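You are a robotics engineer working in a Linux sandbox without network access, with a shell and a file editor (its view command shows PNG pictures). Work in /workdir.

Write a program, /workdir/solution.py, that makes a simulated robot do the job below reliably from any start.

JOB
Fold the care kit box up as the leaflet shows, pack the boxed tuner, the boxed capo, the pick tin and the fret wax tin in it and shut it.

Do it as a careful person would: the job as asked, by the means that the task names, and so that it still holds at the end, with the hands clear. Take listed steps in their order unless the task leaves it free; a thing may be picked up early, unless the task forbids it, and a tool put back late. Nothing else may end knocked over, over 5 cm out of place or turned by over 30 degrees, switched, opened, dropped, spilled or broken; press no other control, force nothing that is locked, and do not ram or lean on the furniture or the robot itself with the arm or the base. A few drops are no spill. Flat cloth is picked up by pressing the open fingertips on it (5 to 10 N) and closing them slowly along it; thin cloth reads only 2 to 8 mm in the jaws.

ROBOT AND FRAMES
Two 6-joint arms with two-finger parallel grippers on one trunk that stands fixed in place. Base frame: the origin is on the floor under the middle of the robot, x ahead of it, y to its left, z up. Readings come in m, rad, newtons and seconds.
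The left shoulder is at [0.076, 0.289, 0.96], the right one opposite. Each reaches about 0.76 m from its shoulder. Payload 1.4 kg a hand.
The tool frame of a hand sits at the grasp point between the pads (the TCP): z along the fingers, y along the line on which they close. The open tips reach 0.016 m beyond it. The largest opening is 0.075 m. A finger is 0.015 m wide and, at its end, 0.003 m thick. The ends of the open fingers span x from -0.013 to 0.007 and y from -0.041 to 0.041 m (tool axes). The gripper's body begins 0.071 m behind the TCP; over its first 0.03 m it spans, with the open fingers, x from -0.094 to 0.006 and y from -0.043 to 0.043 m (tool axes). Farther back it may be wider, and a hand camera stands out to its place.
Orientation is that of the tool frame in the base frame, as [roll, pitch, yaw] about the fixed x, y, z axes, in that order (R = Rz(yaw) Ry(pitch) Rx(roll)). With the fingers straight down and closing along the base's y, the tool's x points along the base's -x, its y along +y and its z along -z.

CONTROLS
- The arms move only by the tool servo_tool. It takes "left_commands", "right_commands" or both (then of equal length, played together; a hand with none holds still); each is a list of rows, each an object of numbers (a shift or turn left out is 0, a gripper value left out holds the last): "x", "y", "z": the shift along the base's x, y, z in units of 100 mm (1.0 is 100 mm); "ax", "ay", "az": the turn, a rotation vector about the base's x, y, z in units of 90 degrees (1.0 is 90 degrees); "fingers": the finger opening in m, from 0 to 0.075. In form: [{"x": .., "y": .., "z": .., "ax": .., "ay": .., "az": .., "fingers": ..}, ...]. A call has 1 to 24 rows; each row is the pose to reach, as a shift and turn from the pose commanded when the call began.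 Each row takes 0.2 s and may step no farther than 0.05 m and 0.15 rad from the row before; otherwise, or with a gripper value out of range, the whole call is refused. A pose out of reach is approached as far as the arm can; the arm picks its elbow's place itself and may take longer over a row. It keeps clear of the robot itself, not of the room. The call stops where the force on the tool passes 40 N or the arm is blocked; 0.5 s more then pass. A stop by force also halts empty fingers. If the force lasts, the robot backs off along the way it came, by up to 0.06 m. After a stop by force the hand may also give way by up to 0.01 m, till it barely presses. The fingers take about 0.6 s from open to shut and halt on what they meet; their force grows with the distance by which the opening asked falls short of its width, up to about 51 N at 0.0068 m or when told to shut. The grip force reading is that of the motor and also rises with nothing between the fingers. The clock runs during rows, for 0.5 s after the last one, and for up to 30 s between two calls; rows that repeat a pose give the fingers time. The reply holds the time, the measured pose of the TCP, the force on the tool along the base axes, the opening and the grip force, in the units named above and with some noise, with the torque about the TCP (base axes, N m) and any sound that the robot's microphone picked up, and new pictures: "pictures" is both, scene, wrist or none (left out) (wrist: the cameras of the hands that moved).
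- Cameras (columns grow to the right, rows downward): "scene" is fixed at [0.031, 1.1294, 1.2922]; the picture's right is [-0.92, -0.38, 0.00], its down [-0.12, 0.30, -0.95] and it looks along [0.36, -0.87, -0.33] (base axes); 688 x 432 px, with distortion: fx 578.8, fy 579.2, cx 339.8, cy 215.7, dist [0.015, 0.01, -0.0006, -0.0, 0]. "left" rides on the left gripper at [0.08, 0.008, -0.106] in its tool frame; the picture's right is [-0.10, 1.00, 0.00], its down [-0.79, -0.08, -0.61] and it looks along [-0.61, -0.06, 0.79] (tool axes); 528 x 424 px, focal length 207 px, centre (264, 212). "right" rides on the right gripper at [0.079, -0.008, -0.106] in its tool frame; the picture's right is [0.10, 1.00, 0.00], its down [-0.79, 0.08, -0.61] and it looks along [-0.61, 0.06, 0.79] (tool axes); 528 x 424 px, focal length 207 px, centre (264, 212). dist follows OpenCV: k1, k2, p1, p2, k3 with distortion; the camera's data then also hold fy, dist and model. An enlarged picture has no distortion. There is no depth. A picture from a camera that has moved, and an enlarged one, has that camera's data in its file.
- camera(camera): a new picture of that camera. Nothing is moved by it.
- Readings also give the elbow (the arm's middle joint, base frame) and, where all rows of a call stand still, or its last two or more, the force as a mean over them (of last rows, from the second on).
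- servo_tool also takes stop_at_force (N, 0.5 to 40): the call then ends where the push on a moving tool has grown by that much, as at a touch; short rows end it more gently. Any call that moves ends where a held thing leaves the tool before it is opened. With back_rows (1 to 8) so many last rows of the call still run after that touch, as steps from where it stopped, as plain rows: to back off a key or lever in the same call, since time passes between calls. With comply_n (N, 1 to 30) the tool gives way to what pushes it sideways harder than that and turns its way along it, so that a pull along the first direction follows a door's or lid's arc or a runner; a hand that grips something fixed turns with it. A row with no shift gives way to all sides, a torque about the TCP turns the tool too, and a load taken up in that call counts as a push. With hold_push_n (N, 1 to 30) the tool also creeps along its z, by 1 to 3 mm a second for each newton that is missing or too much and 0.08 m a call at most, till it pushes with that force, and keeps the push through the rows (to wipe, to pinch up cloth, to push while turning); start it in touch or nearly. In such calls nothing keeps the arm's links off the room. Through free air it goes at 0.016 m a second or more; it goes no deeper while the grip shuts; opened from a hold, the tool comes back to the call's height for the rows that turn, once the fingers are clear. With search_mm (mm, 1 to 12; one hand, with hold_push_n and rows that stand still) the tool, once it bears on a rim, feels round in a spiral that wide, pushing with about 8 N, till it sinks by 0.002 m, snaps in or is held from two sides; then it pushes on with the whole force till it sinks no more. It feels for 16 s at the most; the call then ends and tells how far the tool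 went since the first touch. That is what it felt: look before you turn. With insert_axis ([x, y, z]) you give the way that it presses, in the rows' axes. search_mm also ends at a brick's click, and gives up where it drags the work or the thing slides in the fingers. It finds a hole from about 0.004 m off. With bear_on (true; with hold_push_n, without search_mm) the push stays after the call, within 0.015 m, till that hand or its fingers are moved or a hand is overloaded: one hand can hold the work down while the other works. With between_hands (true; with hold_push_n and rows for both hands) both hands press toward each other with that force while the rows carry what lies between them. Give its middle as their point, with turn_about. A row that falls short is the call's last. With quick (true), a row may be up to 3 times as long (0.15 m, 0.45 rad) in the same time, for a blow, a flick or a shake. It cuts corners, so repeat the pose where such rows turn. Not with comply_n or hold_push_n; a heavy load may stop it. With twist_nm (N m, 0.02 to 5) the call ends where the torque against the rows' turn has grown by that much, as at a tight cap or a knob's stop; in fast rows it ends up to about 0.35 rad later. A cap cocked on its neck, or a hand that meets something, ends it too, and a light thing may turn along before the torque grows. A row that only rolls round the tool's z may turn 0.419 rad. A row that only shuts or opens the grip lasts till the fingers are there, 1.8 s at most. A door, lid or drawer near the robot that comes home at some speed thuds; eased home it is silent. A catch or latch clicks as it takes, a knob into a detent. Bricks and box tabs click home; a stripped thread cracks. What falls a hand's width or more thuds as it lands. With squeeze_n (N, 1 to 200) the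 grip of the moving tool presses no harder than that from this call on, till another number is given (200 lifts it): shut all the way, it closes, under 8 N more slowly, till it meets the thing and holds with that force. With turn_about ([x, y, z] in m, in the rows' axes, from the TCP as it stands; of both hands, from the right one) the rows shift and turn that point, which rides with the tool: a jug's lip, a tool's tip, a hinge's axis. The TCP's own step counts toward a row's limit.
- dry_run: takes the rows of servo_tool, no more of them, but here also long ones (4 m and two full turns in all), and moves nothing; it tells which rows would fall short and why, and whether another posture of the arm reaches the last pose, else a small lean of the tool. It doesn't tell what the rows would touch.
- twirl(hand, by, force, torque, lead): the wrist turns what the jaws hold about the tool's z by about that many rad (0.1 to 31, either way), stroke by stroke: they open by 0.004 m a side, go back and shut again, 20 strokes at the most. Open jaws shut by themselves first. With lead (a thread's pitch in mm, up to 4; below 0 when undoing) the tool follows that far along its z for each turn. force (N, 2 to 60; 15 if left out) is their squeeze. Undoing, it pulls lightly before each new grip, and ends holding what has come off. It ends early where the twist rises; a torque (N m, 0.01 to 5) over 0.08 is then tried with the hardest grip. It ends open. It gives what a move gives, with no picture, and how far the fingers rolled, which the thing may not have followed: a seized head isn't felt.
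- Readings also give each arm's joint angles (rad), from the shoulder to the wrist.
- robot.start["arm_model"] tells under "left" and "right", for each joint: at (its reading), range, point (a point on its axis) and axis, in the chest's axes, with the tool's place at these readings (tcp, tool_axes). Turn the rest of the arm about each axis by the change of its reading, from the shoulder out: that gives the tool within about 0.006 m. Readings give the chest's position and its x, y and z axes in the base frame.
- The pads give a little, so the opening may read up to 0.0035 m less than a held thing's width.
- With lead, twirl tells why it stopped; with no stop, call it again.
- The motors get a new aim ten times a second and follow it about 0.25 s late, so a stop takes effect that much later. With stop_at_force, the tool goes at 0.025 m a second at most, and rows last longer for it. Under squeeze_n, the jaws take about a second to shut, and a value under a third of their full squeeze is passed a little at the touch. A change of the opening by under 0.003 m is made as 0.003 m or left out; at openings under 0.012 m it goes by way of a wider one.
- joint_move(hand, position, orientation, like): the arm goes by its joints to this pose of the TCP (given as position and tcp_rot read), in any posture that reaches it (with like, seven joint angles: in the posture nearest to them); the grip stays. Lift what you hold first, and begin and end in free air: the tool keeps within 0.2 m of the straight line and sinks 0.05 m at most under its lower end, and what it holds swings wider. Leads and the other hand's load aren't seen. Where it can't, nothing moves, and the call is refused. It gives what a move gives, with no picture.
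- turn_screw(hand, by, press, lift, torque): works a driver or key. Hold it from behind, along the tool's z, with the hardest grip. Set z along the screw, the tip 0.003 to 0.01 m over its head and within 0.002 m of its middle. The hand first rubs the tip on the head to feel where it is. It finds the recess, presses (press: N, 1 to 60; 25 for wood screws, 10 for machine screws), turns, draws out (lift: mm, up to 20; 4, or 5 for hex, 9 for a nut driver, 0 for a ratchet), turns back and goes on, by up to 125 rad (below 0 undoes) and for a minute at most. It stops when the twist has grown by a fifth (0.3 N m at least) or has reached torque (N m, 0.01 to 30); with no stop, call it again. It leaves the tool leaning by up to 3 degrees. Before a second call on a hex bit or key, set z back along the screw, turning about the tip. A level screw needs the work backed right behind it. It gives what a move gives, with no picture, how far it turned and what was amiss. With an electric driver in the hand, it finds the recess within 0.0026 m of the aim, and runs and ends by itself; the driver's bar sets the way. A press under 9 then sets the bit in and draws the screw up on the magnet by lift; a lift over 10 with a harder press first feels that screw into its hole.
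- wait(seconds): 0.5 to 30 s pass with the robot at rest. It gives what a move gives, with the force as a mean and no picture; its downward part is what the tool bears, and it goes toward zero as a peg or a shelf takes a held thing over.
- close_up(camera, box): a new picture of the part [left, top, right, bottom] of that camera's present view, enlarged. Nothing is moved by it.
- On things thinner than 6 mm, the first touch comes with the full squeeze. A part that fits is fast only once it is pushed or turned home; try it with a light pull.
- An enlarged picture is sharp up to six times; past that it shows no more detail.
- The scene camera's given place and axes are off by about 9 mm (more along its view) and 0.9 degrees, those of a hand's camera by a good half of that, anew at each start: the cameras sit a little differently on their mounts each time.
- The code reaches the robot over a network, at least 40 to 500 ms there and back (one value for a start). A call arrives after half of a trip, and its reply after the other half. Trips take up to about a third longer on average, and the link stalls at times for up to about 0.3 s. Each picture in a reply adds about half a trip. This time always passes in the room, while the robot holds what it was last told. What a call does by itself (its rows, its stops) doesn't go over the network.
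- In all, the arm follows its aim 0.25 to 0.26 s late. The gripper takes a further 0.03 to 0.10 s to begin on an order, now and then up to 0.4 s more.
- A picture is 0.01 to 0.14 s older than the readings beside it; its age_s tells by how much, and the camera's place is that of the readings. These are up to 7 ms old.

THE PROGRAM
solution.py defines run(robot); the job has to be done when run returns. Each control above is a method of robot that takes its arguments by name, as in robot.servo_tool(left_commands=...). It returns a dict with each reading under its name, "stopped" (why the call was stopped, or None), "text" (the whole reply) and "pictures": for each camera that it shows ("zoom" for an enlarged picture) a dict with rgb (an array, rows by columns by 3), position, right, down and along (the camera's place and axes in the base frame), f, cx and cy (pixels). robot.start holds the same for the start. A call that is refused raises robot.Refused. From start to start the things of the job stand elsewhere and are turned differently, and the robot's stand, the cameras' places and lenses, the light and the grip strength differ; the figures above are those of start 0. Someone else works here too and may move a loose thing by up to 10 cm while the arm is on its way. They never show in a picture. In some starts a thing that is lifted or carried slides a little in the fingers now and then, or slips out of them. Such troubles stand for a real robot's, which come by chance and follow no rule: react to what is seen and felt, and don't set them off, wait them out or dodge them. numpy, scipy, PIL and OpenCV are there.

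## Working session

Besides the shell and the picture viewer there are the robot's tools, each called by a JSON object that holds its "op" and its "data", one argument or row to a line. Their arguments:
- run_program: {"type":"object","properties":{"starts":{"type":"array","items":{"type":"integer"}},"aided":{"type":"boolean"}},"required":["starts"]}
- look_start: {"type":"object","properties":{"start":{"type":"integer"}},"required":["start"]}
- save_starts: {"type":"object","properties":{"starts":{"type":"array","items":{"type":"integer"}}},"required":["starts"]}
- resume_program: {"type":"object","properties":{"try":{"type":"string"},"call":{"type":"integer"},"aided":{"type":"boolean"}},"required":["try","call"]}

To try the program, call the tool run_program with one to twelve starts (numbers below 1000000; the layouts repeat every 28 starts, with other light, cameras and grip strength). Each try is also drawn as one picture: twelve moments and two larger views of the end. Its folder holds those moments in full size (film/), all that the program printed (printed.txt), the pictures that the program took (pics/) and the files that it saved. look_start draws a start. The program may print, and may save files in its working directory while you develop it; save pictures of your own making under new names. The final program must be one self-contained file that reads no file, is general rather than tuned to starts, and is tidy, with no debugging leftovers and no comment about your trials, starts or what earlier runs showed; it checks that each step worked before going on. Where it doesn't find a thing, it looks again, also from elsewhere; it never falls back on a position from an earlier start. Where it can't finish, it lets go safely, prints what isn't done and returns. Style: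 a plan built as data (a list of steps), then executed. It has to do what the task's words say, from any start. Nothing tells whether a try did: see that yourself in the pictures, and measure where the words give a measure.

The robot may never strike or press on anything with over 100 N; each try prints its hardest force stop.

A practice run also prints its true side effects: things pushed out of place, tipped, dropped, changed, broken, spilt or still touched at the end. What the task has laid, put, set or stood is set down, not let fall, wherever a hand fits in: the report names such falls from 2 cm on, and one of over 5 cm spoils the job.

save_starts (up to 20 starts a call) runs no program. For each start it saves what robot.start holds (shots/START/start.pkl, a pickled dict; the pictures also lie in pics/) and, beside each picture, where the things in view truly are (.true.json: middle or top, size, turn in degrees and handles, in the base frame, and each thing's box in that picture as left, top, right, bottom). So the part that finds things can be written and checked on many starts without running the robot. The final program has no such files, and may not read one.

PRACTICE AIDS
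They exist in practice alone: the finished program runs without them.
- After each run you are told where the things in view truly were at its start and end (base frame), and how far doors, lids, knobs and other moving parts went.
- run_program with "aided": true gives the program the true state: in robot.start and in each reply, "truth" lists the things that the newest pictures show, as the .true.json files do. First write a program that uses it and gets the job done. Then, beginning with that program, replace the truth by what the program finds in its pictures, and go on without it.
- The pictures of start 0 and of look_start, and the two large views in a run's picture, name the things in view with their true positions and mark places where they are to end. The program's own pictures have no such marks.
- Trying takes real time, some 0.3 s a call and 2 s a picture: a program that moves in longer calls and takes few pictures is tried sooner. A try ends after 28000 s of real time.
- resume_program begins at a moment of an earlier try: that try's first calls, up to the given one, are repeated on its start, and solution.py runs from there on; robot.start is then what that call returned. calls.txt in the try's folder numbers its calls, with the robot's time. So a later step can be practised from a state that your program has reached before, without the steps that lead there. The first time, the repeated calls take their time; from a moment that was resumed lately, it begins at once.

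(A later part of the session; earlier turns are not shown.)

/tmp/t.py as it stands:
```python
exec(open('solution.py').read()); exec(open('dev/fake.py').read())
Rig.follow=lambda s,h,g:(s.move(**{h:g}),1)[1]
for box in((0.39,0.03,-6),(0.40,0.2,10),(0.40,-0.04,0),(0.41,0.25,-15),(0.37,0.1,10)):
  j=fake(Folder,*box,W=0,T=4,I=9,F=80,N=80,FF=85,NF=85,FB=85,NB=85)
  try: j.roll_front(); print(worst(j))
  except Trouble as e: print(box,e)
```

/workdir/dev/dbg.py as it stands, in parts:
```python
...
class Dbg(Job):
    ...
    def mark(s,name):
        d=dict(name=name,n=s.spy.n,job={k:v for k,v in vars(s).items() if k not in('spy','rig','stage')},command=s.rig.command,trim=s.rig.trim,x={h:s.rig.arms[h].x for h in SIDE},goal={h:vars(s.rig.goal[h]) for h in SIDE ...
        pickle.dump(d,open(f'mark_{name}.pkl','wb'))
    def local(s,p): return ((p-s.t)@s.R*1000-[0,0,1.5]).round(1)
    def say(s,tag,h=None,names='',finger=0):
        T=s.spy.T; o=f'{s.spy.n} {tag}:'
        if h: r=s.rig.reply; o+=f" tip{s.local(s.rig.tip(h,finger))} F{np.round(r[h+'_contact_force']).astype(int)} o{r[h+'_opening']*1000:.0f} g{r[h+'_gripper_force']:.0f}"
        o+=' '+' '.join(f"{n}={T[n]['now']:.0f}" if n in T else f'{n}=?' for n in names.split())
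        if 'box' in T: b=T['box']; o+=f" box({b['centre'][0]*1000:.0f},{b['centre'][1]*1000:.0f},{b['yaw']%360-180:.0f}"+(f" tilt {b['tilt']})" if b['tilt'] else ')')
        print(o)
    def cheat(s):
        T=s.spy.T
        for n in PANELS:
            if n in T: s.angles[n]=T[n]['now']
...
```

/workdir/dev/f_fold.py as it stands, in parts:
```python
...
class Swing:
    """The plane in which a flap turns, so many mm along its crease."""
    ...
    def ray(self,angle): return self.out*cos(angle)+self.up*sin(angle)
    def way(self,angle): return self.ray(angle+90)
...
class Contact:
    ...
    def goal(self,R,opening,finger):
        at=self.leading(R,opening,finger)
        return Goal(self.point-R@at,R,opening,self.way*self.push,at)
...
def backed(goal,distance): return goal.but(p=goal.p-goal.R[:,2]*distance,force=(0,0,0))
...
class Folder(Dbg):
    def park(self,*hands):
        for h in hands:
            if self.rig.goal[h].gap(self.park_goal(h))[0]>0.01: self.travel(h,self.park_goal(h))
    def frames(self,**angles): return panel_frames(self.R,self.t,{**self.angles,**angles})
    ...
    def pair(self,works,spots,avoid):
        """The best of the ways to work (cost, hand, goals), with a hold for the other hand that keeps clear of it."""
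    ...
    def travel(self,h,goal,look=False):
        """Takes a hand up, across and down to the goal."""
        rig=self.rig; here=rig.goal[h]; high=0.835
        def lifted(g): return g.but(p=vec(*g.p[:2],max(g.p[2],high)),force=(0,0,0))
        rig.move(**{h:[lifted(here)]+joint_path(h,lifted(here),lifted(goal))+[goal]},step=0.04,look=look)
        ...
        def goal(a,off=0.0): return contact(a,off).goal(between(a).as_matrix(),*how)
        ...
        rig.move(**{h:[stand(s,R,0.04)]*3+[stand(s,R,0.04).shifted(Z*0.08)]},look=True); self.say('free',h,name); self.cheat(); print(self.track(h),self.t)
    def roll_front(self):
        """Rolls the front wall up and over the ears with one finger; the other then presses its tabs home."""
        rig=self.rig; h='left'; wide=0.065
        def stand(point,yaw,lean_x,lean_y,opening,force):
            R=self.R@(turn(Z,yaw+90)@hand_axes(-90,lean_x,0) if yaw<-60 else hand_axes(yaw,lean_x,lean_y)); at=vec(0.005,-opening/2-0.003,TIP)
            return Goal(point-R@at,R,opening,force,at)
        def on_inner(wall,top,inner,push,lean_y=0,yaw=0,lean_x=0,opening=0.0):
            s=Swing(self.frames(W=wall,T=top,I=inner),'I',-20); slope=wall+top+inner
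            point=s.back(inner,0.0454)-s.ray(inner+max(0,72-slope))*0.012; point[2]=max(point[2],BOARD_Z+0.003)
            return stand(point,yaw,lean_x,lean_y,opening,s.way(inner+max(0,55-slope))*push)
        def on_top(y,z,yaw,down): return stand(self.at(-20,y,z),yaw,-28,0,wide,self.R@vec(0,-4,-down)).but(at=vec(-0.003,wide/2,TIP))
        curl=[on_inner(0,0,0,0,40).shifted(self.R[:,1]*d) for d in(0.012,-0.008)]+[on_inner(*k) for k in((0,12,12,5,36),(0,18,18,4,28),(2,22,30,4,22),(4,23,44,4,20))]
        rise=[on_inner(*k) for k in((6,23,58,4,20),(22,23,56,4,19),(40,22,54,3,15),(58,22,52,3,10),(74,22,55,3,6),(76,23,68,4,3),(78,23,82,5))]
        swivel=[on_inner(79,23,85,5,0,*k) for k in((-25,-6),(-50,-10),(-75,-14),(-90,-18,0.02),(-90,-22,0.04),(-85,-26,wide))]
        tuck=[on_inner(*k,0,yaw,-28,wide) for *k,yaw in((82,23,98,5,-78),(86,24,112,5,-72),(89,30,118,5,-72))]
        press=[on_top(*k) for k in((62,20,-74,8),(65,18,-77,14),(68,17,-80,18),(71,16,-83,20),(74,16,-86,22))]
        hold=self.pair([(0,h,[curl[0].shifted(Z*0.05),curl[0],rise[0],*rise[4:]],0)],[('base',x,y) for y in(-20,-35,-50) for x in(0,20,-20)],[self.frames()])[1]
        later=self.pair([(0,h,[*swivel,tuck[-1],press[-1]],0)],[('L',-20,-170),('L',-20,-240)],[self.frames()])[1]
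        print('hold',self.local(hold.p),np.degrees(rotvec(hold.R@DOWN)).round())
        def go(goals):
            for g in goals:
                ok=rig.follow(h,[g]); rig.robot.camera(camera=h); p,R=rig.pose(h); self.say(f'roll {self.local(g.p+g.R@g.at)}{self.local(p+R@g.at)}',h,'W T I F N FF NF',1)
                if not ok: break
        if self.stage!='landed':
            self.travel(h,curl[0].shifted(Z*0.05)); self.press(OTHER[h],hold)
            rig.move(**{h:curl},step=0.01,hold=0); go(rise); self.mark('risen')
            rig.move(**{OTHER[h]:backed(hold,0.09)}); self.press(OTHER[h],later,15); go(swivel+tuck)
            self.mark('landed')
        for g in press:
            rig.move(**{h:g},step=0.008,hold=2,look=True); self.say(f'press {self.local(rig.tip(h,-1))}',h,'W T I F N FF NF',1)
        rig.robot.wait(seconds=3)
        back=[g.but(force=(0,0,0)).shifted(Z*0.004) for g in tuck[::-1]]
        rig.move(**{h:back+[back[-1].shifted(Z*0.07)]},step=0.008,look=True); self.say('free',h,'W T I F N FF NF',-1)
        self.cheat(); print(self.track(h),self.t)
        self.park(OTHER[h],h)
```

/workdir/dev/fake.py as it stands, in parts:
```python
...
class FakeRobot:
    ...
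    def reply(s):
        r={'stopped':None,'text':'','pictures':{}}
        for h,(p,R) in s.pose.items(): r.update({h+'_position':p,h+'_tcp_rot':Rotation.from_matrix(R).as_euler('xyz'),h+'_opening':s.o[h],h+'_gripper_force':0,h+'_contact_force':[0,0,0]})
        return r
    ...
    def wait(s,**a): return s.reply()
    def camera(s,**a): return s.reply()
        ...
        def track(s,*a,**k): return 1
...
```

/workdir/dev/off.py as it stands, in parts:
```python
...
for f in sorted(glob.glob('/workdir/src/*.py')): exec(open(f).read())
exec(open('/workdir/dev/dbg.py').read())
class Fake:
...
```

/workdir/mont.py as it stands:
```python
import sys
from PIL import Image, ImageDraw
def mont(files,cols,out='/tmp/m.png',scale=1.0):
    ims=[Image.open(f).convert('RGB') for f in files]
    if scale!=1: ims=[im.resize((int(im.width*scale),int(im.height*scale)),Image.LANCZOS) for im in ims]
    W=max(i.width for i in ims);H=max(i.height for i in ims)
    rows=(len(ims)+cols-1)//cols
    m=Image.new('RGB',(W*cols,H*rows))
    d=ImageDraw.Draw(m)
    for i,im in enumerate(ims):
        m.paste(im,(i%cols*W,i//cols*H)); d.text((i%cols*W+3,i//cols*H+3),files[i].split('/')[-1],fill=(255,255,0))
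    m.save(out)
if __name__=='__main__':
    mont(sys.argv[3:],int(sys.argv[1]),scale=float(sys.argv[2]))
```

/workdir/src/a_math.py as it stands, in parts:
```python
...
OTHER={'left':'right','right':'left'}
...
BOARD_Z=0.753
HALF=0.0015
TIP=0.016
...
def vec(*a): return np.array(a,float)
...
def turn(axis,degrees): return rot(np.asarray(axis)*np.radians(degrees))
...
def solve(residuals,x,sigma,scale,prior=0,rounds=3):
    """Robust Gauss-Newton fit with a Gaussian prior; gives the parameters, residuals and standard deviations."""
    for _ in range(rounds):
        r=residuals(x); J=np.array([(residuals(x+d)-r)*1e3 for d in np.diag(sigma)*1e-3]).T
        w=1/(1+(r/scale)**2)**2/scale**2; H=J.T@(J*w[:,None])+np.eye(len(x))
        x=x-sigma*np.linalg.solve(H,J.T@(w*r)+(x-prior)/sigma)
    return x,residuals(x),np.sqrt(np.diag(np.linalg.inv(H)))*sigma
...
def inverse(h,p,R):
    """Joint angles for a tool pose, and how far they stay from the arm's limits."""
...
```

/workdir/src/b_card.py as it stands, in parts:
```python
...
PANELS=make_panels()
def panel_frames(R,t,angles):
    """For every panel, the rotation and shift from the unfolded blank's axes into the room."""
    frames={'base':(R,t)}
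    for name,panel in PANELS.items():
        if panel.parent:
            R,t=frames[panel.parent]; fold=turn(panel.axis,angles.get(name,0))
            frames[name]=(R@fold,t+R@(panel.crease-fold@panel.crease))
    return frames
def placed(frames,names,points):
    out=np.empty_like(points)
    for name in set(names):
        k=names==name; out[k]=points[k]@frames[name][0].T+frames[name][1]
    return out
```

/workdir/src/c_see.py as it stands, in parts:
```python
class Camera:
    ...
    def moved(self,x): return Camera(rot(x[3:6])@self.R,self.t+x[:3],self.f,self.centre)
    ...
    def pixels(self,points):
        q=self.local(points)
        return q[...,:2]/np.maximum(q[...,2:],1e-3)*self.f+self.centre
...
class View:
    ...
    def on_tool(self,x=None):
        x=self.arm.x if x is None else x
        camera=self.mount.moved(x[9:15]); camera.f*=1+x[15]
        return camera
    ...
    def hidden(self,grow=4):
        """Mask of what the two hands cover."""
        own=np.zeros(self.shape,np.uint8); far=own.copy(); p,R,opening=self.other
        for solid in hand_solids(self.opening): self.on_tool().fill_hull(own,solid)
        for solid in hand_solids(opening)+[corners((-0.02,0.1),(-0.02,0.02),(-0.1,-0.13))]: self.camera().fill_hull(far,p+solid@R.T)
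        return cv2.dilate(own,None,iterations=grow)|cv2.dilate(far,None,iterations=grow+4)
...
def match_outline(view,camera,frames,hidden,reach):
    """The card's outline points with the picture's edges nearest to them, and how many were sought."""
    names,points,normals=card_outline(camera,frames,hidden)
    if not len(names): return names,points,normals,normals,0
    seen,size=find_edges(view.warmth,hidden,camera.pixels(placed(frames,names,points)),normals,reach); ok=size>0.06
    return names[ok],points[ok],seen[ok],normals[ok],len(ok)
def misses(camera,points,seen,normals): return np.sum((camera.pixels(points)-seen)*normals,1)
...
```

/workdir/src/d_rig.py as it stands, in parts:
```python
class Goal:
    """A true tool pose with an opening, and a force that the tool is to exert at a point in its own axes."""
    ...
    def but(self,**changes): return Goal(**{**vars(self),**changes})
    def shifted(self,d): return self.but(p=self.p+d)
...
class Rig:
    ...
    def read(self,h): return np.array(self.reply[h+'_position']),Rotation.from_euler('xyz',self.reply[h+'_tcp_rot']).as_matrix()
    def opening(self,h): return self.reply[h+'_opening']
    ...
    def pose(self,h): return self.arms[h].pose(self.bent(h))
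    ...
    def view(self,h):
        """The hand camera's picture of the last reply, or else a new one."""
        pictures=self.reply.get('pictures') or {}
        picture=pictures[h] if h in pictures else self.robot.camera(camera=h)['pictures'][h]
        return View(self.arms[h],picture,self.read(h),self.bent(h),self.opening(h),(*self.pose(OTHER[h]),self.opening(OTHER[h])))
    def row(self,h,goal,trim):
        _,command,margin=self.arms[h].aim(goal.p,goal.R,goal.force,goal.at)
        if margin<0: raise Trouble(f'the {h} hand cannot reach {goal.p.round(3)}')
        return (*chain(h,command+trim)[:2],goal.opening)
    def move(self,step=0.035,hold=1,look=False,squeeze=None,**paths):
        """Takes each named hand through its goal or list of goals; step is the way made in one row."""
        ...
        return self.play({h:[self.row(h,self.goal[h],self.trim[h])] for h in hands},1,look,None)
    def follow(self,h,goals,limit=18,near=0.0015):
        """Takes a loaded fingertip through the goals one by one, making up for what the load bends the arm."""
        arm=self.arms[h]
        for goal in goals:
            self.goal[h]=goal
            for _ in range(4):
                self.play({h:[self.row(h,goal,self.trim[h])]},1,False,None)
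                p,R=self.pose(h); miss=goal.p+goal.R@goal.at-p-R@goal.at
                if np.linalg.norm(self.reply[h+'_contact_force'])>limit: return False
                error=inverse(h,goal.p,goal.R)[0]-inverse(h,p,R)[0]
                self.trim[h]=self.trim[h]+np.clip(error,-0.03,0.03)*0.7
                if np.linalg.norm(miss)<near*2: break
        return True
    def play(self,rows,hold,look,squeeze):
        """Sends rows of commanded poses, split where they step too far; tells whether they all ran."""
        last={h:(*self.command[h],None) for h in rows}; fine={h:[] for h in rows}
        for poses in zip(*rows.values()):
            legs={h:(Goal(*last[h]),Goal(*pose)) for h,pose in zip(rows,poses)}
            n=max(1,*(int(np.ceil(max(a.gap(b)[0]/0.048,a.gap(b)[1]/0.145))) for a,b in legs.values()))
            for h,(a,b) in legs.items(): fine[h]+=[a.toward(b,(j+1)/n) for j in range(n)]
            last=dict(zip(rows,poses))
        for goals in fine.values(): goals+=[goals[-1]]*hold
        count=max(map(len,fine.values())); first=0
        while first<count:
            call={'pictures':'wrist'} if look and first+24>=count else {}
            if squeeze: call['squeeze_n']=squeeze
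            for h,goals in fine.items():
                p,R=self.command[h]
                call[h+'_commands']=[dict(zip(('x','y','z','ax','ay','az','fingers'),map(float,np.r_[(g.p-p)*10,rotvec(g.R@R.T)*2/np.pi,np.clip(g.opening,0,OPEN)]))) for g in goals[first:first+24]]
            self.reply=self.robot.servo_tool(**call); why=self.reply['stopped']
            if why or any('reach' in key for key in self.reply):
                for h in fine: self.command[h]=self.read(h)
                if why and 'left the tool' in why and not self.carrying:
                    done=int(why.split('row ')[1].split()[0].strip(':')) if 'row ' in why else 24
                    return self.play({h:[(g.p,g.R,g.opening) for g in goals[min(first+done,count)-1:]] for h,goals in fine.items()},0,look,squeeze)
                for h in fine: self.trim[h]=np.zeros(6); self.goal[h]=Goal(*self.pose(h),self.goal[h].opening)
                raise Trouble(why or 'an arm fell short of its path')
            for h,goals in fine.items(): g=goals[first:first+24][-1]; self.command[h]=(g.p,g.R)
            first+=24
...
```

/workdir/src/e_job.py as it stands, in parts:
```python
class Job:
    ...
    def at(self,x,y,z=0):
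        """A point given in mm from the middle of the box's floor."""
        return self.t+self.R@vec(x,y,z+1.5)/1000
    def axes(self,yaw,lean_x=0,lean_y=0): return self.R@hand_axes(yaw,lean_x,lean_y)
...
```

{"op": "resume_program", "data": {
  "try": "047_start10",
  "call": 130,
  "aided": true
}}

```text
start 10: the program ran to its end; ended at 465 s after 80 calls; force stops 0; side effects: none; picture: runs/056_start10/film.png
truly, at the start (base frame, m): care kit box middle [0.423, 0.015, 0.754], turned -178.0 degrees; boxed tuner middle [0.451, 0.339, 0.764], turned 111.0 degrees; care kit box inside top [0.423, 0.014, 0.756], turned -178.0 degrees; boxed capo middle [0.307, 0.292, 0.762], turned -53.0 degrees; pick tin middle [0.38, -0.401, 0.761], turned 11.0 degrees; fret wax tin middle [0.298, -0.387, 0.762], turned -26.0 degrees; care kit box right front ear middle [0.309, 0.114, 0.754], turned to -0.0 degrees (shut 90.0, open 0.0); care kit box right lid wing middle [0.329, -0.187, 0.754], turned to 0.0 degrees (shut 90.0, open 0.0); care kit box lid middle [0.429, -0.181, 0.754], turned to 0.0 degrees (shut 90.0, open 0.0); care kit box right back ear middle [0.316, -0.088, 0.754], turned to 0.0 degrees (shut 90.0, open 0.0); care kit box wall top middle [0.419, 0.143, 0.754], turned to -0.0 degrees (shut 90.0, open 0.0); care kit box inner wall middle [0.418, 0.17, 0.754], turned to 0.0 degrees (shut 90.0, open 0.0); care kit box front wall middle [0.42, 0.116, 0.754], turned to -0.0 degrees (shut 90.0, open 0.0); care kit box back wall middle [0.426, -0.085, 0.754], turned to -0.0 degrees (shut 90.0, open 0.0); care kit box lid flap middle [0.432, -0.272, 0.754], turned to 0.0 degrees (shut 90.0, open 0.0); care kit box right side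 middle [0.313, 0.012, 0.754], turned to 0.0 degrees (shut 90.0, open 0.0)
truly, at the end (base frame, m): care kit box middle [0.384, 0.032, 0.755], turned 175.0 degrees; boxed tuner middle [0.451, 0.339, 0.764], turned 111.0 degrees; care kit box inside top [0.384, 0.031, 0.756], turned 175.0 degrees; boxed capo middle [0.307, 0.292, 0.762], turned -53.0 degrees; pick tin middle [0.379, -0.401, 0.761], turned 11.0 degrees; fret wax tin middle [0.298, -0.386, 0.762], turned -26.0 degrees; care kit box lid flap middle [0.36, -0.254, 0.755], turned to 0.1 degrees (shut 90.0, open 0.0); care kit box wall top middle [0.393, 0.142, 0.794], turned to 9.4 degrees (shut 90.0, open 0.0); care kit box inner wall middle [0.392, 0.127, 0.814], turned to 74.0 degrees (shut 90.0, open 0.0); care kit box lid middle [0.368, -0.163, 0.754], turned to 0.0 degrees (shut 90.0, open 0.0); care kit box right lid wing middle [0.267, -0.158, 0.755], turned to 0.2 degrees (shut 90.0, open 0.0); care kit box left lid wing middle [0.467, -0.175, 0.755], turned to 0.2 degrees (shut 90.0, open 0.0); care kit box front wall middle [0.392, 0.124, 0.773], turned to 49.5 degrees (shut 90.0, open 0.0); care kit box right front ear middle [0.327, 0.113, 0.784], turned to 84.3 degrees (shut 90.0, open 0.0); teal t-shirt middle [0.608, -0.681, 0.772], its own corners (two of the hem, then the upper outer ends) [[0.529, -0.685, 0.741], [0.601, -0.677, 0.741], [0.657, -0.779, 0.741], [0.553, -0.604, 0.741]], the middle of its top edge [0.692, -0.703, 0.745], 20% lying open; care kit box back wall middle [0.376, -0.068, 0.755], turned to -0.0 degrees (shut 90.0, open 0.0)
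truly, parts that move: care kit box right front ear turns from 90 (shut) to 0 (open) degrees: -0 at the start, -0 to 99.2 on the way, 84.3 at the end; care kit box right lid wing turns from 90 (shut) to 0 (open) degrees: 0 at the start, 0 to 0.2 on the way, 0.2 at the end; care kit box lid turns from 90 (shut) to 0 (open) degrees: 0 at the start, -0.1 to 0.2 on the way, 0 at the end; care kit box right back ear turns from 90 (shut) to 0 (open) degrees: 0 at the start, 0 to 82.4 on the way, 82.4 at the end; care kit box wall top turns from 90 (shut) to 0 (open) degrees: -0 at the start, -0 to 24.7 on the way, 9.4 at the end; care kit box inner wall turns from 90 (shut) to 0 (open) degrees: 0 at the start, 0 to 133.7 on the way, 74 at the end; care kit box front wall turns from 90 (shut) to 0 (open) degrees: -0 at the start, -0.2 to 92.1 on the way, 49.5 at the end; care kit box back wall turns from 90 (shut) to 0 (open) degrees: -0 at the start, -0.3 to 0.2 on the way, -0 at the end
0.   60.5  69.2][-20.   63.1  70. ]: tip[-13.6  66.   69.7] F[-4  4  4] o0 g44 W=77 T=20 I=46 F=? N=77 FF=85 NF=86 box(389,27,-6)
153 roll [-20.   54.8  61.1][-19.6  54.5  63.3]: tip[-12.9  57.5  63.1] F[-2  2  8] o0 g45 W=82 T=24 I=54 F=? N=77 FF=91 NF=87 box(389,27,-6)
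158 roll [-20.   51.7  52.2][-19.6  51.   51.5]: tip[-12.9  54.1  51.5] F[-2 -1 12] o0 g44 W=86 T=21 I=77 F=? N=80 FF=99 NF=92 box(389,28,-6)
166 roll [-20.   50.9  50. ][-21.6  54.1  48.3]: tip[-18.1  55.7  48.7] F[-2 -2  5] o0 g44 W=84 T=19 I=87 F=? N=81 FF=95 NF=88 box(389,28,-6)
171 roll [-20.   50.9  50. ][-23.5  56.6  50.5]: tip[-19.7  56.7  51.1] F[-1  0  4] o0 g45 W=82 T=19 I=85 F=? N=81 FF=88 NF=88 box(389,28,-6)
174 roll [-20.   50.9  50. ][-21.6  52.   49. ]: tip[-16.9  45.7  49.7] F[ 0 -2  3] o0 g44 W=84 T=19 I=86 F=? N=81 FF=88 NF=90 box(389,28,-6)
176 roll [-20.   50.9  50. ][-19.9  50.   49.5]: tip[ 2.  43.4 56.7] F[ 1 -2  2] o20 g0 W=85 T=18 I=85 F=? N=80 FF=88 NF=88 box(389,28,-6)
181 roll [-20.   50.9  50. ][-16.7  48.8  50.6]: tip[22.9 42.5 67.3] F[ 1 -4  1] o40 g0 W=83 T=18 I=84 F=? N=80 FF=88 NF=88 box(389,28,-6)
186 roll [-20.   50.9  50. ][-16.1  49.9  51.2]: tip[44.9 48.7 81.8] F[-2  1  5] o65 g0 W=78 T=17 I=86 F=80 N=? FF=87 NF=87 box(389,28,-6)
191 roll [-20.   50.1  41.2][-17.3  49.1  41.2]: tip[42.3 55.6 73.6] F[ 1 -1  4] o65 g0 W=81 T=17 I=99 F=85 N=? FF=88 NF=88 box(389,28,-6)
195 roll [-20.   51.6  31.8][-20.5  51.4  30.6]: tip[38.4 64.3 62.5] F[ 2 -2  4] o65 g0 W=85 T=18 I=116 F=88 N=? FF=89 NF=89 box(387,30,-6)
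200 roll [-20.   54.5  25.5][-23.6  59.8  26.2]: tip[37.  68.5 57.3] F[-2  1  3] o65 g0 W=88 T=18 I=128 F=89 N=? FF=90 NF=90 box(384,32,-5)
201 press [-24.9  42.   12.4]: tip[32.  58.3 38.7] F[ 2 -4  1] o65 g0 W=85 T=14 I=118 F=89 N=88 FF=89 NF=89 box(384,32,-5)
202 press [-32.9  37.4   2.9]: tip[26.2 51.1 26.5] F[ 2 -5  2] o65 g0 W=86 T=16 I=120 F=89 N=89 FF=89 NF=89 box(384,32,-5)
203 press [-37.   38.1  -0. ]: tip[22.8 48.7 22.7] F[ 2 -5  5] o65 g0 W=86 T=16 I=122 F=89 N=89 FF=89 NF=89 box(384,32,-5)
204 press [-37.3  37.6  -0.3]: tip[22.7 44.9 22.9] F[ 0 -4 11] o65 g0 W=85 T=16 I=117 F=89 N=89 FF=89 NF=89 box(384,32,-5)
205 press [-38.   37.3  -1.2]: tip[22.2 42.6 22.2] F[-1 -6 12] o65 g0 W=85 T=16 I=118 F=89 N=89 FF=89 NF=89 box(384,32,-5)
207 free: tip[-15.1  44.2 115.5] F[ 1 -1 -2] o65 g0 W=? T=9 I=74 F=? N=? FF=80 NF=? box(384,32,-5)
0.39690721649484534 [0.375  0.031  0.7545]
210 end: W=50 T=9 I=74 F=? N=? FF=? NF=84 FB=? NB=? box(384,32,-5)
```

```bash
cd /workdir; python3 - <<'P'
s=open('src/d_rig.py').read()
old=s[s.index("    def follow(self"):s.index("    def play(self")]
s=s.replace(old,'''    def follow(self,h,goal,limit=20,loose=vec(0,0,0)):
        """Takes a loaded fingertip to the goal, making up for what the load bends the arm, but not along loose."""
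        self.goal[h]=goal
        for _ in range(4):
            self.play({h:[self.row(h,goal,self.trim[h])]},1,False,None)
            if np.linalg.norm(self.reply[h+'_contact_force'])>limit: return False
            p,R=self.pose(h); miss=goal.p+goal.R@goal.at-p-R@goal.at; left=loose*(miss@loose)
            error=inverse(h,goal.p-left,goal.R)[0]-inverse(h,p,R)[0]
            self.trim[h]=self.trim[h]+np.clip(error,-0.03,0.03)*0.7
            if np.linalg.norm(miss-left)<0.003 and np.abs(error).max()<0.04: break
        return True
''')
open('src/d_rig.py','w').write(s)
s=open('dev/f_fold.py').read()
i=s.index("    def roll_front(self):")
s=s[:i]+'''    def roll_front(self):
        """Rolls the front wall up and over the ears with one finger; the other then presses its tabs home."""
        rig=self.rig; h='left'; wide=0.065
        def on_inner(wall,top,inner,push,lean,yaw=0,opening=0.0):
            s=Swing(self.frames(W=wall,T=top,I=inner),'I',-20); slope=wall+top+inner
            point=s.back(inner,0.0454)-s.ray(inner+max(0,72-slope))*0.012; point[2]=max(point[2],BOARD_Z+0.003)
            R=turn(Z,yaw)@self.axes(0,0,lean); at=vec(0.005,-opening/2-0.003*(slope<190),TIP)
            return Goal(point-R@at,R,opening,s.way(inner+max(0,55-slope))*push,at)
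        def on_top(y,z,yaw,down):
            R=turn(Z,yaw)@self.axes(0,0,-28); at=vec(-0.003,wide/2,TIP)
            return Goal(self.at(37,y,z)-R@at,R,wide,-Z*down,at)
        curl=[on_inner(0,0,0,0,40).shifted(self.R[:,1]*d) for d in(0.012,-0.008)]+[on_inner(*k) for k in((0,12,12,5,36),(0,18,18,4,28),(2,22,30,4,22),(4,23,44,4,20))]
        rise=[on_inner(*k) for k in((6,23,58,4,20),(22,23,56,4,19),(40,22,54,3,15),(58,22,52,3,10),(72,22,55,3,6),(74,23,68,4,3),(76,23,84,5,0))]
        tuck=[on_inner(*k) for k in((78,23,86,5,-10,-25),(79,23,88,5,-18,-45,0.02),(80,23,92,5,-24,-52,0.042),(82,23,98,5,-28,-55,wide),(86,22,112,5,-28,-56,wide),(88,22,120,5,-28,-60,wide))]
        press=[on_top(*k) for k in((75,54,-64,5),(74,54,-68,12),(72,53,-73,16),(70,52,-78,18),(69,50,-82,20),(69,49,-86,20))]
        hold=self.pair([(0,h,[curl[0].shifted(Z*0.05),curl[0],rise[0],*rise[4:]],0)],[('base',x,y) for y in(-20,-35,-50) for x in(0,20,-20)],[self.frames()])[1]
        later=self.pair([(0,h,[*tuck,press[-1]],0)],[('L',-20,-170),('L',-20,-240)],[self.frames()])[1]
        def go(goals,**how):
            for g in goals:
                ok=rig.follow(h,g,**how); rig.robot.camera(camera=h); p,R=rig.pose(h); self.say(f'roll {self.local(g.p+g.R@g.at)}{self.local(p+R@g.at)} A{self.local(p+R@vec(0.005,-rig.opening(h)/2,TIP))}',h,'W T I F N FF NF',1)
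                if not ok: break
        if self.stage not in('risen','landed'):
            self.travel(h,curl[0].shifted(Z*0.05)); self.press(OTHER[h],hold)
            rig.move(**{h:curl},step=0.01,hold=0); go(rise); self.mark('risen')
        if self.stage!='landed':
            rig.move(**{OTHER[h]:backed(hold,0.09)}); self.press(OTHER[h],later,15); go(tuck); self.mark('landed')
        go(press,limit=36,loose=Z)
        rig.robot.wait(seconds=3)
        back=[g.but(force=(0,0,0)).shifted(Z*0.004) for g in tuck[:2:-1]]
        rig.move(**{h:back+[back[-1].shifted(Z*0.07)]},step=0.008,look=True); self.say('free',h,'W T I F N FF NF',-1)
        self.cheat(); print(self.track(h),self.t)
        self.park(OTHER[h],h)
'''
open('dev/f_fold.py','w').write(s)
P
./mk e31; python3 /tmp/t.py; ./mk e31 056 risen
```

```text
Traceback (most recent call last):
  File "/tmp/t.py", line 5, in <module>
    try: j.roll_front(); print(worst(j))
         ~~~~~~~~~~~~^^
  File "<string>", line 724, in roll_front
  File "<string>", line 717, in go
TypeError: <lambda>() got an unexpected keyword argument 'limit'
resume 056_start10 call 158
```

{"op": "resume_program", "data": {
  "try": "056_start10",
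  "call": 158,
  "aided": true
}}

```text
start 10: the program crashed; ended at 442 s after 40 calls; force stops 1, the hardest at 42 N; side effects: care box is still touched; care box inner is still touched; care box lid is still touched; picture: runs/057_start10/film.png
truly, at the start (base frame, m): care kit box middle [0.423, 0.015, 0.754], turned -178.0 degrees; boxed tuner middle [0.451, 0.339, 0.764], turned 111.0 degrees; care kit box inside top [0.423, 0.014, 0.756], turned -178.0 degrees; boxed capo middle [0.307, 0.292, 0.762], turned -53.0 degrees; pick tin middle [0.38, -0.401, 0.761], turned 11.0 degrees; fret wax tin middle [0.298, -0.387, 0.762], turned -26.0 degrees; care kit box right front ear middle [0.309, 0.114, 0.754], turned to -0.0 degrees (shut 90.0, open 0.0); care kit box right lid wing middle [0.329, -0.187, 0.754], turned to 0.0 degrees (shut 90.0, open 0.0); care kit box lid middle [0.429, -0.181, 0.754], turned to 0.0 degrees (shut 90.0, open 0.0); care kit box right back ear middle [0.316, -0.088, 0.754], turned to 0.0 degrees (shut 90.0, open 0.0); care kit box wall top middle [0.419, 0.143, 0.754], turned to -0.0 degrees (shut 90.0, open 0.0); care kit box inner wall middle [0.418, 0.17, 0.754], turned to 0.0 degrees (shut 90.0, open 0.0); care kit box front wall middle [0.42, 0.116, 0.754], turned to -0.0 degrees (shut 90.0, open 0.0); care kit box back wall middle [0.426, -0.085, 0.754], turned to -0.0 degrees (shut 90.0, open 0.0); care kit box lid flap middle [0.432, -0.272, 0.754], turned to 0.0 degrees (shut 90.0, open 0.0); care kit box right side middle [0.313, 0.012, 0.754], turned to 0.0 degrees (shut 90.0, open 0.0)
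truly, at the end (base frame, m): care kit box middle [0.393, 0.04, 0.754], turned 174.0 degrees; boxed tuner middle [0.451, 0.339, 0.764], turned 111.0 degrees; care kit box inside top [0.392, 0.038, 0.756], turned 174.0 degrees; boxed capo middle [0.307, 0.292, 0.762], turned -53.0 degrees; pick tin middle [0.38, -0.401, 0.761], turned 11.0 degrees; fret wax tin middle [0.298, -0.386, 0.762], turned -26.0 degrees; care kit box inner wall middle [0.399, 0.1, 0.789], turned to 126.2 degrees (shut 90.0, open 0.0); care kit box lid middle [0.372, -0.156, 0.754], turned to 0.0 degrees (shut 90.0, open 0.0); care kit box front wall middle [0.4, 0.116, 0.779], turned to 89.8 degrees (shut 90.0, open 0.0); care kit box wall top middle [0.4, 0.115, 0.806], turned to 19.9 degrees (shut 90.0, open 0.0); care kit box right front ear middle [0.342, 0.119, 0.78], turned to 89.6 degrees (shut 90.0, open 0.0); care kit box right lid wing middle [0.272, -0.148, 0.755], turned to 0.3 degrees (shut 90.0, open 0.0); care kit box back wall middle [0.382, -0.061, 0.754], turned to -0.0 degrees (shut 90.0, open 0.0); care kit box right side middle [0.305, 0.049, 0.779], turned to 86.8 degrees (shut 90.0, open 0.0); care kit box left side middle [0.48, 0.031, 0.779], turned to 86.8 degrees (shut 90.0, open 0.0); care kit box right back ear middle [0.324, -0.031, 0.78], turned to 82.3 degrees (shut 90.0, open 0.0)
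truly, parts that move: care kit box right front ear turns from 90 (shut) to 0 (open) degrees: -0 at the start, -0 to 99.2 on the way, 89.6 at the end; care kit box right lid wing turns from 90 (shut) to 0 (open) degrees: 0 at the start, 0 to 0.3 on the way, 0.3 at the end; care kit box lid turns from 90 (shut) to 0 (open) degrees: 0 at the start, -0.1 to 2.6 on the way, 0 at the end; care kit box right back ear turns from 90 (shut) to 0 (open) degrees: 0 at the start, 0 to 82.4 on the way, 82.3 at the end; care kit box wall top turns from 90 (shut) to 0 (open) degrees: -0 at the start, -0 to 25.2 on the way, 19.9 at the end; care kit box inner wall turns from 90 (shut) to 0 (open) degrees: 0 at the start, 0 to 127.5 on the way, 126.2 at the end; care kit box front wall turns from 90 (shut) to 0 (open) degrees: -0 at the start, -0.2 to 92.1 on the way, 89.8 at the end; care kit box back wall turns from 90 (shut) to 0 (open) degrees: -0 at the start, -3.4 to 0.2 on the way, -0 at the end
167 roll [-20.   51.8  49.8][-21.3  55.1  48.4] A[-20.   57.8  49. ]: tip[-12.7  54.3  48.9] F[-3 -1  4] o0 g44 W=83 T=20 I=86 F=? N=81 FF=88 NF=88 box(389,28,-6)
169 roll [-20.   51.1  48.2][-21.   51.9  46.9] A[-21.   51.9  46.9]: tip[-2.2 60.1 52.9] F[ 4 -6  3] o20 g0 W=86 T=20 I=89 F=? N=81 FF=89 NF=89 box(389,28,-6)
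174 roll [-20.   50.6  45.5][-18.6  53.8  47.3] A[-18.7  53.7  47.2]: tip[16.5 70.9 64.9] F[-5  2  3] o42 g0 W=85 T=18 I=91 F=? N=82 FF=89 NF=88 box(389,28,-6)
179 roll [-20.   50.1  41.2][-18.8  53.5  42.9] A[-18.8  53.5  42.9]: tip[32.8 79.3 74. ] F[-4  3  4] o65 g0 W=86 T=19 I=98 F=? N=? FF=89 NF=89 box(389,28,-6)
183 roll [-20.   51.1  32.8][-18.8  52.1  32.6] A[-18.8  52.1  32.6]: tip[33.  77.9 63.3] F[-2  2  3] o65 g0 W=89 T=19 I=112 F=? N=84 FF=89 NF=89 box(389,28,-6)
185 roll [-20.   53.2  28.5][-19.2  53.1  29. ] A[-19.2  53.   28.9]: tip[33.8 75.9 59.8] F[-1 -4  6] o65 g0 W=90 T=22 I=116 F=? N=85 FF=90 NF=90 box(389,28,-6)
190 roll [37. 75. 54.][38.5 63.8 44.6] A[-17.1  45.7  15. ]: tip[37.  67.2 44.4] F[-6 -7 14] o65 g0 W=88 T=18 I=114 F=85 N=85 FF=89 NF=89 box(392,30,-7 tilt 1)
195 roll [37. 74. 54.][34.2 64.6 27.7] A[-23.7  51.    0.1]: tip[33.3 67.1 27.7] F[-5 -7 14] o65 g0 W=90 T=25 I=127 F=87 N=87 FF=90 NF=90 box(392,39,-6)
Traceback (most recent call last):
  File "solution.py", line 732, in run
    j.roll_front(); j.mark('front')
    ~~~~~~~~~~~~^^
  File "solution.py", line 724, in roll_front
    go(press,limit=36,loose=Z)
    ~~^^^^^^^^^^^^^^^^^^^^^^^^
  File "solution.py", line 717, in go
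    ok=rig.follow(h,g,**how); rig.robot.camera(camera=h); p,R=rig.pose(h); self.say(f'roll {self.local(g.p+g.R@g.at)}{self.local(p+R@g.at)} A{self.local(p+R@vec(0.005,-rig.opening(h)/2,TIP))}',h,'W T I F N FF NF',1)
  File "solution.py", line 337, in follow
    self.play({h:[self.row(h,goal,self.trim[h])]},1,False,None)
    ~~~~~~~~~^^^^^^^^^^^^^^^^^^^^^^^^^^^^^^^^^^^^^^^^^^^^^^^^^^
  File "solution.py", line 367, in play
    raise Trouble(why or 'an arm fell short of its path')
<run_path>.Trouble: stopped in row 2 (left hand): the force on the tool passed its limit at 42 N (the readings are from after the stop); the commanded pose is now the measured one
```

```bash
cd /workdir; python3 - <<'P'
s=open('dev/f_fold.py').read()
s=s.replace("def on_top(y,z,yaw,down):","def on_top(y,z,yaw,out,down):").replace("R,wide,-Z*down,at)","R,wide,self.R[:,1]*out-Z*down,at)")
s=s.replace("((75,54,-64,5),(74,54,-68,12),(72,53,-73,16),(70,52,-78,18),(69,50,-82,20),(69,49,-86,20))","((77,56,-61,3.7,4),(77,54,-62,3.7,7),(77,54,-65,3,12),(76,54,-70,2,16),(74,53,-75,1,18),(72,52,-80,0,20),(71,50,-84,0,20),(70,49,-88,0,20))")
open('dev/f_fold.py','w').write(s)
P
./mk e31 057 landed
```

```text
resume 057_start10 call 185
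```

{"op": "resume_program", "data": {
  "try": "057_start10",
  "call": 185,
  "aided": true
}}

```text
start 10: the program ran to its end; ended at 466 s after 32 calls; force stops 0; side effects: none; picture: runs/058_start10/film.png
truly, at the start (base frame, m): care kit box middle [0.423, 0.015, 0.754], turned -178.0 degrees; boxed tuner middle [0.451, 0.339, 0.764], turned 111.0 degrees; care kit box inside top [0.423, 0.014, 0.756], turned -178.0 degrees; boxed capo middle [0.307, 0.292, 0.762], turned -53.0 degrees; pick tin middle [0.38, -0.401, 0.761], turned 11.0 degrees; fret wax tin middle [0.298, -0.387, 0.762], turned -26.0 degrees; care kit box right front ear middle [0.309, 0.114, 0.754], turned to -0.0 degrees (shut 90.0, open 0.0); care kit box right lid wing middle [0.329, -0.187, 0.754], turned to 0.0 degrees (shut 90.0, open 0.0); care kit box lid middle [0.429, -0.181, 0.754], turned to 0.0 degrees (shut 90.0, open 0.0); care kit box right back ear middle [0.316, -0.088, 0.754], turned to 0.0 degrees (shut 90.0, open 0.0); care kit box wall top middle [0.419, 0.143, 0.754], turned to -0.0 degrees (shut 90.0, open 0.0); care kit box inner wall middle [0.418, 0.17, 0.754], turned to 0.0 degrees (shut 90.0, open 0.0); care kit box front wall middle [0.42, 0.116, 0.754], turned to -0.0 degrees (shut 90.0, open 0.0); care kit box back wall middle [0.426, -0.085, 0.754], turned to -0.0 degrees (shut 90.0, open 0.0); care kit box lid flap middle [0.432, -0.272, 0.754], turned to 0.0 degrees (shut 90.0, open 0.0); care kit box right side middle [0.313, 0.012, 0.754], turned to 0.0 degrees (shut 90.0, open 0.0)
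truly, at the end (base frame, m): care kit box middle [0.393, 0.032, 0.755], turned 172.0 degrees; boxed tuner middle [0.451, 0.339, 0.764], turned 111.0 degrees; care kit box inside top [0.393, 0.031, 0.756], turned 172.0 degrees; boxed capo middle [0.307, 0.293, 0.762], turned -53.0 degrees; pick tin middle [0.38, -0.401, 0.761], turned 11.0 degrees; fret wax tin middle [0.298, -0.386, 0.762], turned -26.0 degrees; care kit box lid flap middle [0.354, -0.252, 0.755], turned to 0.1 degrees (shut 90.0, open 0.0); care kit box lid middle [0.366, -0.162, 0.754], turned to 0.3 degrees (shut 90.0, open 0.0); care kit box left lid wing middle [0.465, -0.179, 0.755], turned to 0.2 degrees (shut 90.0, open 0.0); care kit box right lid wing middle [0.267, -0.151, 0.755], turned to 0.2 degrees (shut 90.0, open 0.0); care kit box wall top middle [0.403, 0.105, 0.803], turned to 78.9 degrees (shut 90.0, open 0.0); care kit box right front ear middle [0.346, 0.113, 0.779], turned to 89.6 degrees (shut 90.0, open 0.0); care kit box front wall middle [0.404, 0.108, 0.779], turned to 89.5 degrees (shut 90.0, open 0.0); care kit box inner wall middle [0.403, 0.101, 0.78], turned to 100.1 degrees (shut 90.0, open 0.0); teal t-shirt middle [0.608, -0.681, 0.772], its own corners (two of the hem, then the upper outer ends) [[0.529, -0.685, 0.741], [0.601, -0.677, 0.741], [0.657, -0.779, 0.741], [0.553, -0.604, 0.741]], the middle of its top edge [0.692, -0.703, 0.745], 20% lying open; care kit box back wall middle [0.379, -0.068, 0.755], turned to -0.4 degrees (shut 90.0, open 0.0)
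truly, parts that move: care kit box right front ear turns from 90 (shut) to 0 (open) degrees: -0 at the start, -0 to 91.5 on the way, 89.6 at the end; care kit box right lid wing turns from 90 (shut) to 0 (open) degrees: 0 at the start, 0 to 0.2 on the way, 0.2 at the end; care kit box lid turns from 90 (shut) to 0 (open) degrees: 0 at the start, -0.1 to 2.7 on the way, 0.3 at the end; care kit box right back ear turns from 90 (shut) to 0 (open) degrees: 0 at the start, 0 to 82.4 on the way, 82.4 at the end; care kit box wall top turns from 90 (shut) to 0 (open) degrees: -0 at the start, -0 to 80.4 on the way, 78.9 at the end; care kit box inner wall turns from 90 (shut) to 0 (open) degrees: 0 at the start, 0 to 125.1 on the way, 100.1 at the end; care kit box front wall turns from 90 (shut) to 0 (open) degrees: -0 at the start, -0 to 90.6 on the way, 89.5 at the end; care kit box back wall turns from 90 (shut) to 0 (open) degrees: -0 at the start, -3.5 to 0.1 on the way, -0.4 at the end
190 roll [37. 77. 56.][37.1 73.1 51.1] A[-16.7  51.3  20.8]: tip[35.9 75.4 51.1] F[-4 -2  7] o65 g0 W=90 T=25 I=119 F=86 N=86 FF=90 NF=90 box(390,28,-6)
194 roll [37. 77. 54.][38.3 74.6 49.9] A[-16.2  55.   19.3]: tip[37.7 75.9 50. ] F[-7 -5 13] o65 g0 W=90 T=27 I=121 F=86 N=86 FF=90 NF=90 box(390,29,-6)
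199 roll [37. 77. 54.][39.6 73.5 49.6] A[-16.2  56.7  19.1]: tip[39.  75.3 49.7] F[-8 -8 16] o66 g1 W=90 T=29 I=124 F=87 N=87 FF=90 NF=90 box(390,29,-7 tilt 1)
201 roll [37. 76. 54.][37.6 73.2 47.8] A[-18.8  59.6  16.9]: tip[37.  75.5 47.8] F[-6 -9 20] o66 g3 W=90 T=32 I=125 F=87 N=87 FF=90 NF=90 box(390,29,-7 tilt 1)
203 roll [37. 74. 53.][37.8 71.4 47.2] A[-19.4  62.4  16.2]: tip[37.4 73.8 47.3] F[-8 -9 24] o66 g2 W=90 T=40 I=124 F=? N=87 FF=90 NF=90 box(390,29,-7 tilt 1)
205 roll [37. 72. 52.][37.5 70.1 45.3] A[-20.5  67.1  14.3]: tip[37.5 72.3 45.5] F[-9 -9 25] o66 g3 W=90 T=50 I=123 F=? N=88 FF=90 NF=90 box(391,30,-7 tilt 1)
207 roll [37. 71. 50.][37.6 69.4 43.7] A[-20.4  69.9  12.5]: tip[37.7 71.9 43.9] F[-10  -9  24] o66 g3 W=91 T=59 I=120 F=88 N=88 FF=90 NF=90 box(391,30,-7 tilt 1)
  >> heard click, click
212 roll [37. 70. 49.][41.8 63.7 44.7] A[-15.7  67.7  12.5]: tip[42.1 67.6 44.8] F[ -2 -11  21] o66 g7 W=90 T=80 I=100 F=89 N=89 FF=90 NF=90 box(393,32,-8)
214 free: tip[-14.3  45.5 112. ] F[ 0  0 -2] o65 g0 W=90 T=79 I=100 F=? N=? FF=? NF=90 box(393,33,-8)
0.4334763948497854 [0.3802 0.0381 0.7545]
217 end: W=90 T=79 I=? F=? N=? FF=? NF=90 FB=? NB=? box(393,32,-8)
```

```bash
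cd /workdir; ls runs/058_start10/pics/*.png | tr '\n' ' '; python3 mont.py 3 1 $(ls runs/058_start10/pics/*_left.png | sed -n '1p;3p;5p;7p;8p;9p')
```

```text
runs/058_start10/pics/236_left.png runs/058_start10/pics/241_left.png runs/058_start10/pics/245_left.png runs/058_start10/pics/250_left.png runs/058_start10/pics/252_left.png runs/058_start10/pics/254_left.png runs/058_start10/pics/256_left.png runs/058_start10/pics/258_left.png runs/058_start10/pics/264_left.png runs/058_start10/pics/266_left.png runs/058_start10/pics/269_scene.png 
```

View /tmp/m.png

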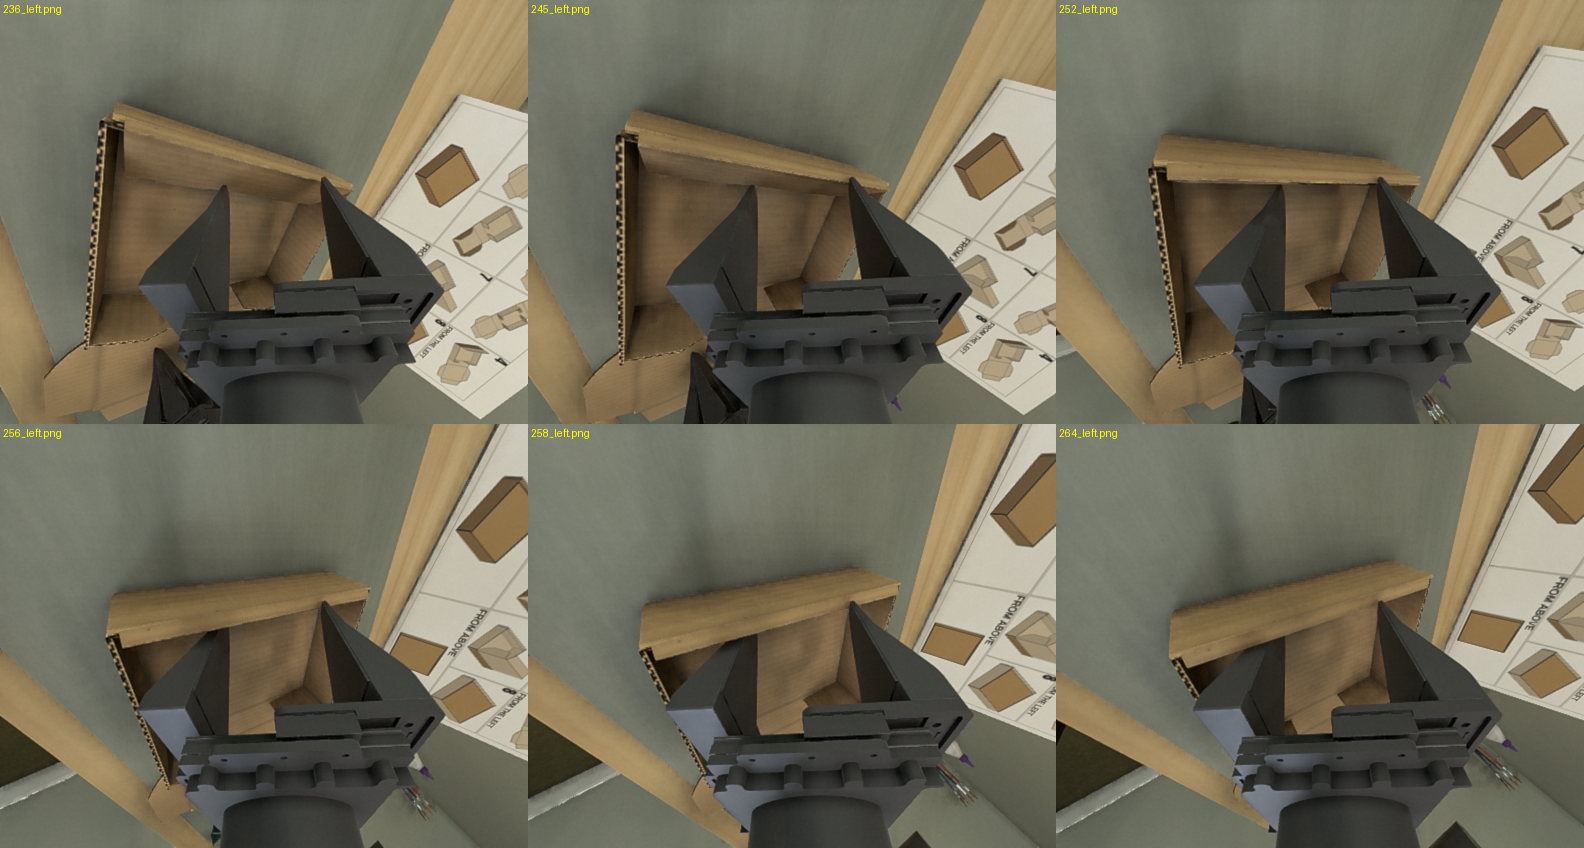

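```bash
cd /workdir; python3 - <<'P'
s=open('dev/dbg.py').read()
s+='''    def audit(s,h,*ats):
        """Where the picture puts these tool points in the box's axes."""
        s.rig.reply['pictures']=None; view=s.rig.view(h); old=dict(s.angles); s.cheat(); frames=panel_frames(s.R,s.t,s.angles); s.angles=old
        start=view.camera(); hidden=view.hidden(); x=np.zeros(6)
        for reach in(16,12,8,5,3,3):
            names,points,seen,normals,sought=match_outline(view,start.moved(x),frames,hidden,reach); room=placed(frames,names,points)
            x,r,_=solve(lambda y:misses(start.moved(y),room,seen,normals),x,np.r_[[0.01]*3,[0.04]*3],reach/3)
        c=start.moved(x); m=view.on_tool(); R=c.R@m.R.T; p=c.t-R@m.t
        im=view.rgb[...,::-1].copy()
        for n,(Rn,t) in frames.items():
            P=(PANELS[n].points+Z*HALF*np.sign((c.t-t)@Rn[:,2]))@Rn.T+t
            for u in c.pixels(P[c.local(P)[:,2]>0.03]): cv2.circle(im,tuple(np.clip(np.round(u),-9,9999).astype(int).tolist()),0,(255,0,255),-1)
        for a in ats: cv2.circle(im,tuple(np.round(m.pixels(a)).astype(int).tolist()),2,(0,255,0),-1)
        cv2.imwrite(f'audit_{s.spy.n:03d}.png',im); p0,R0=s.rig.pose(h)
        print('  audit',(np.abs(r)<1.2).sum(),sought,*[f'{s.local(p+R@a)} est {s.local(p0+R0@a)}' for a in ats])
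'''
open('dev/dbg.py','w').write(s)
s=open('dev/f_fold.py').read()
s=s.replace("ok=rig.follow(h,g,**how); rig.robot.camera(camera=h);","ok=rig.follow(h,g,**how); self.audit(h,vec(0.005,g.opening/2,TIP),vec(0.005,-g.opening/2,TIP));")
open('dev/f_fold.py','w').write(s)
P
./mk e31 057 landed
```

```text
resume 057_start10 call 185
```

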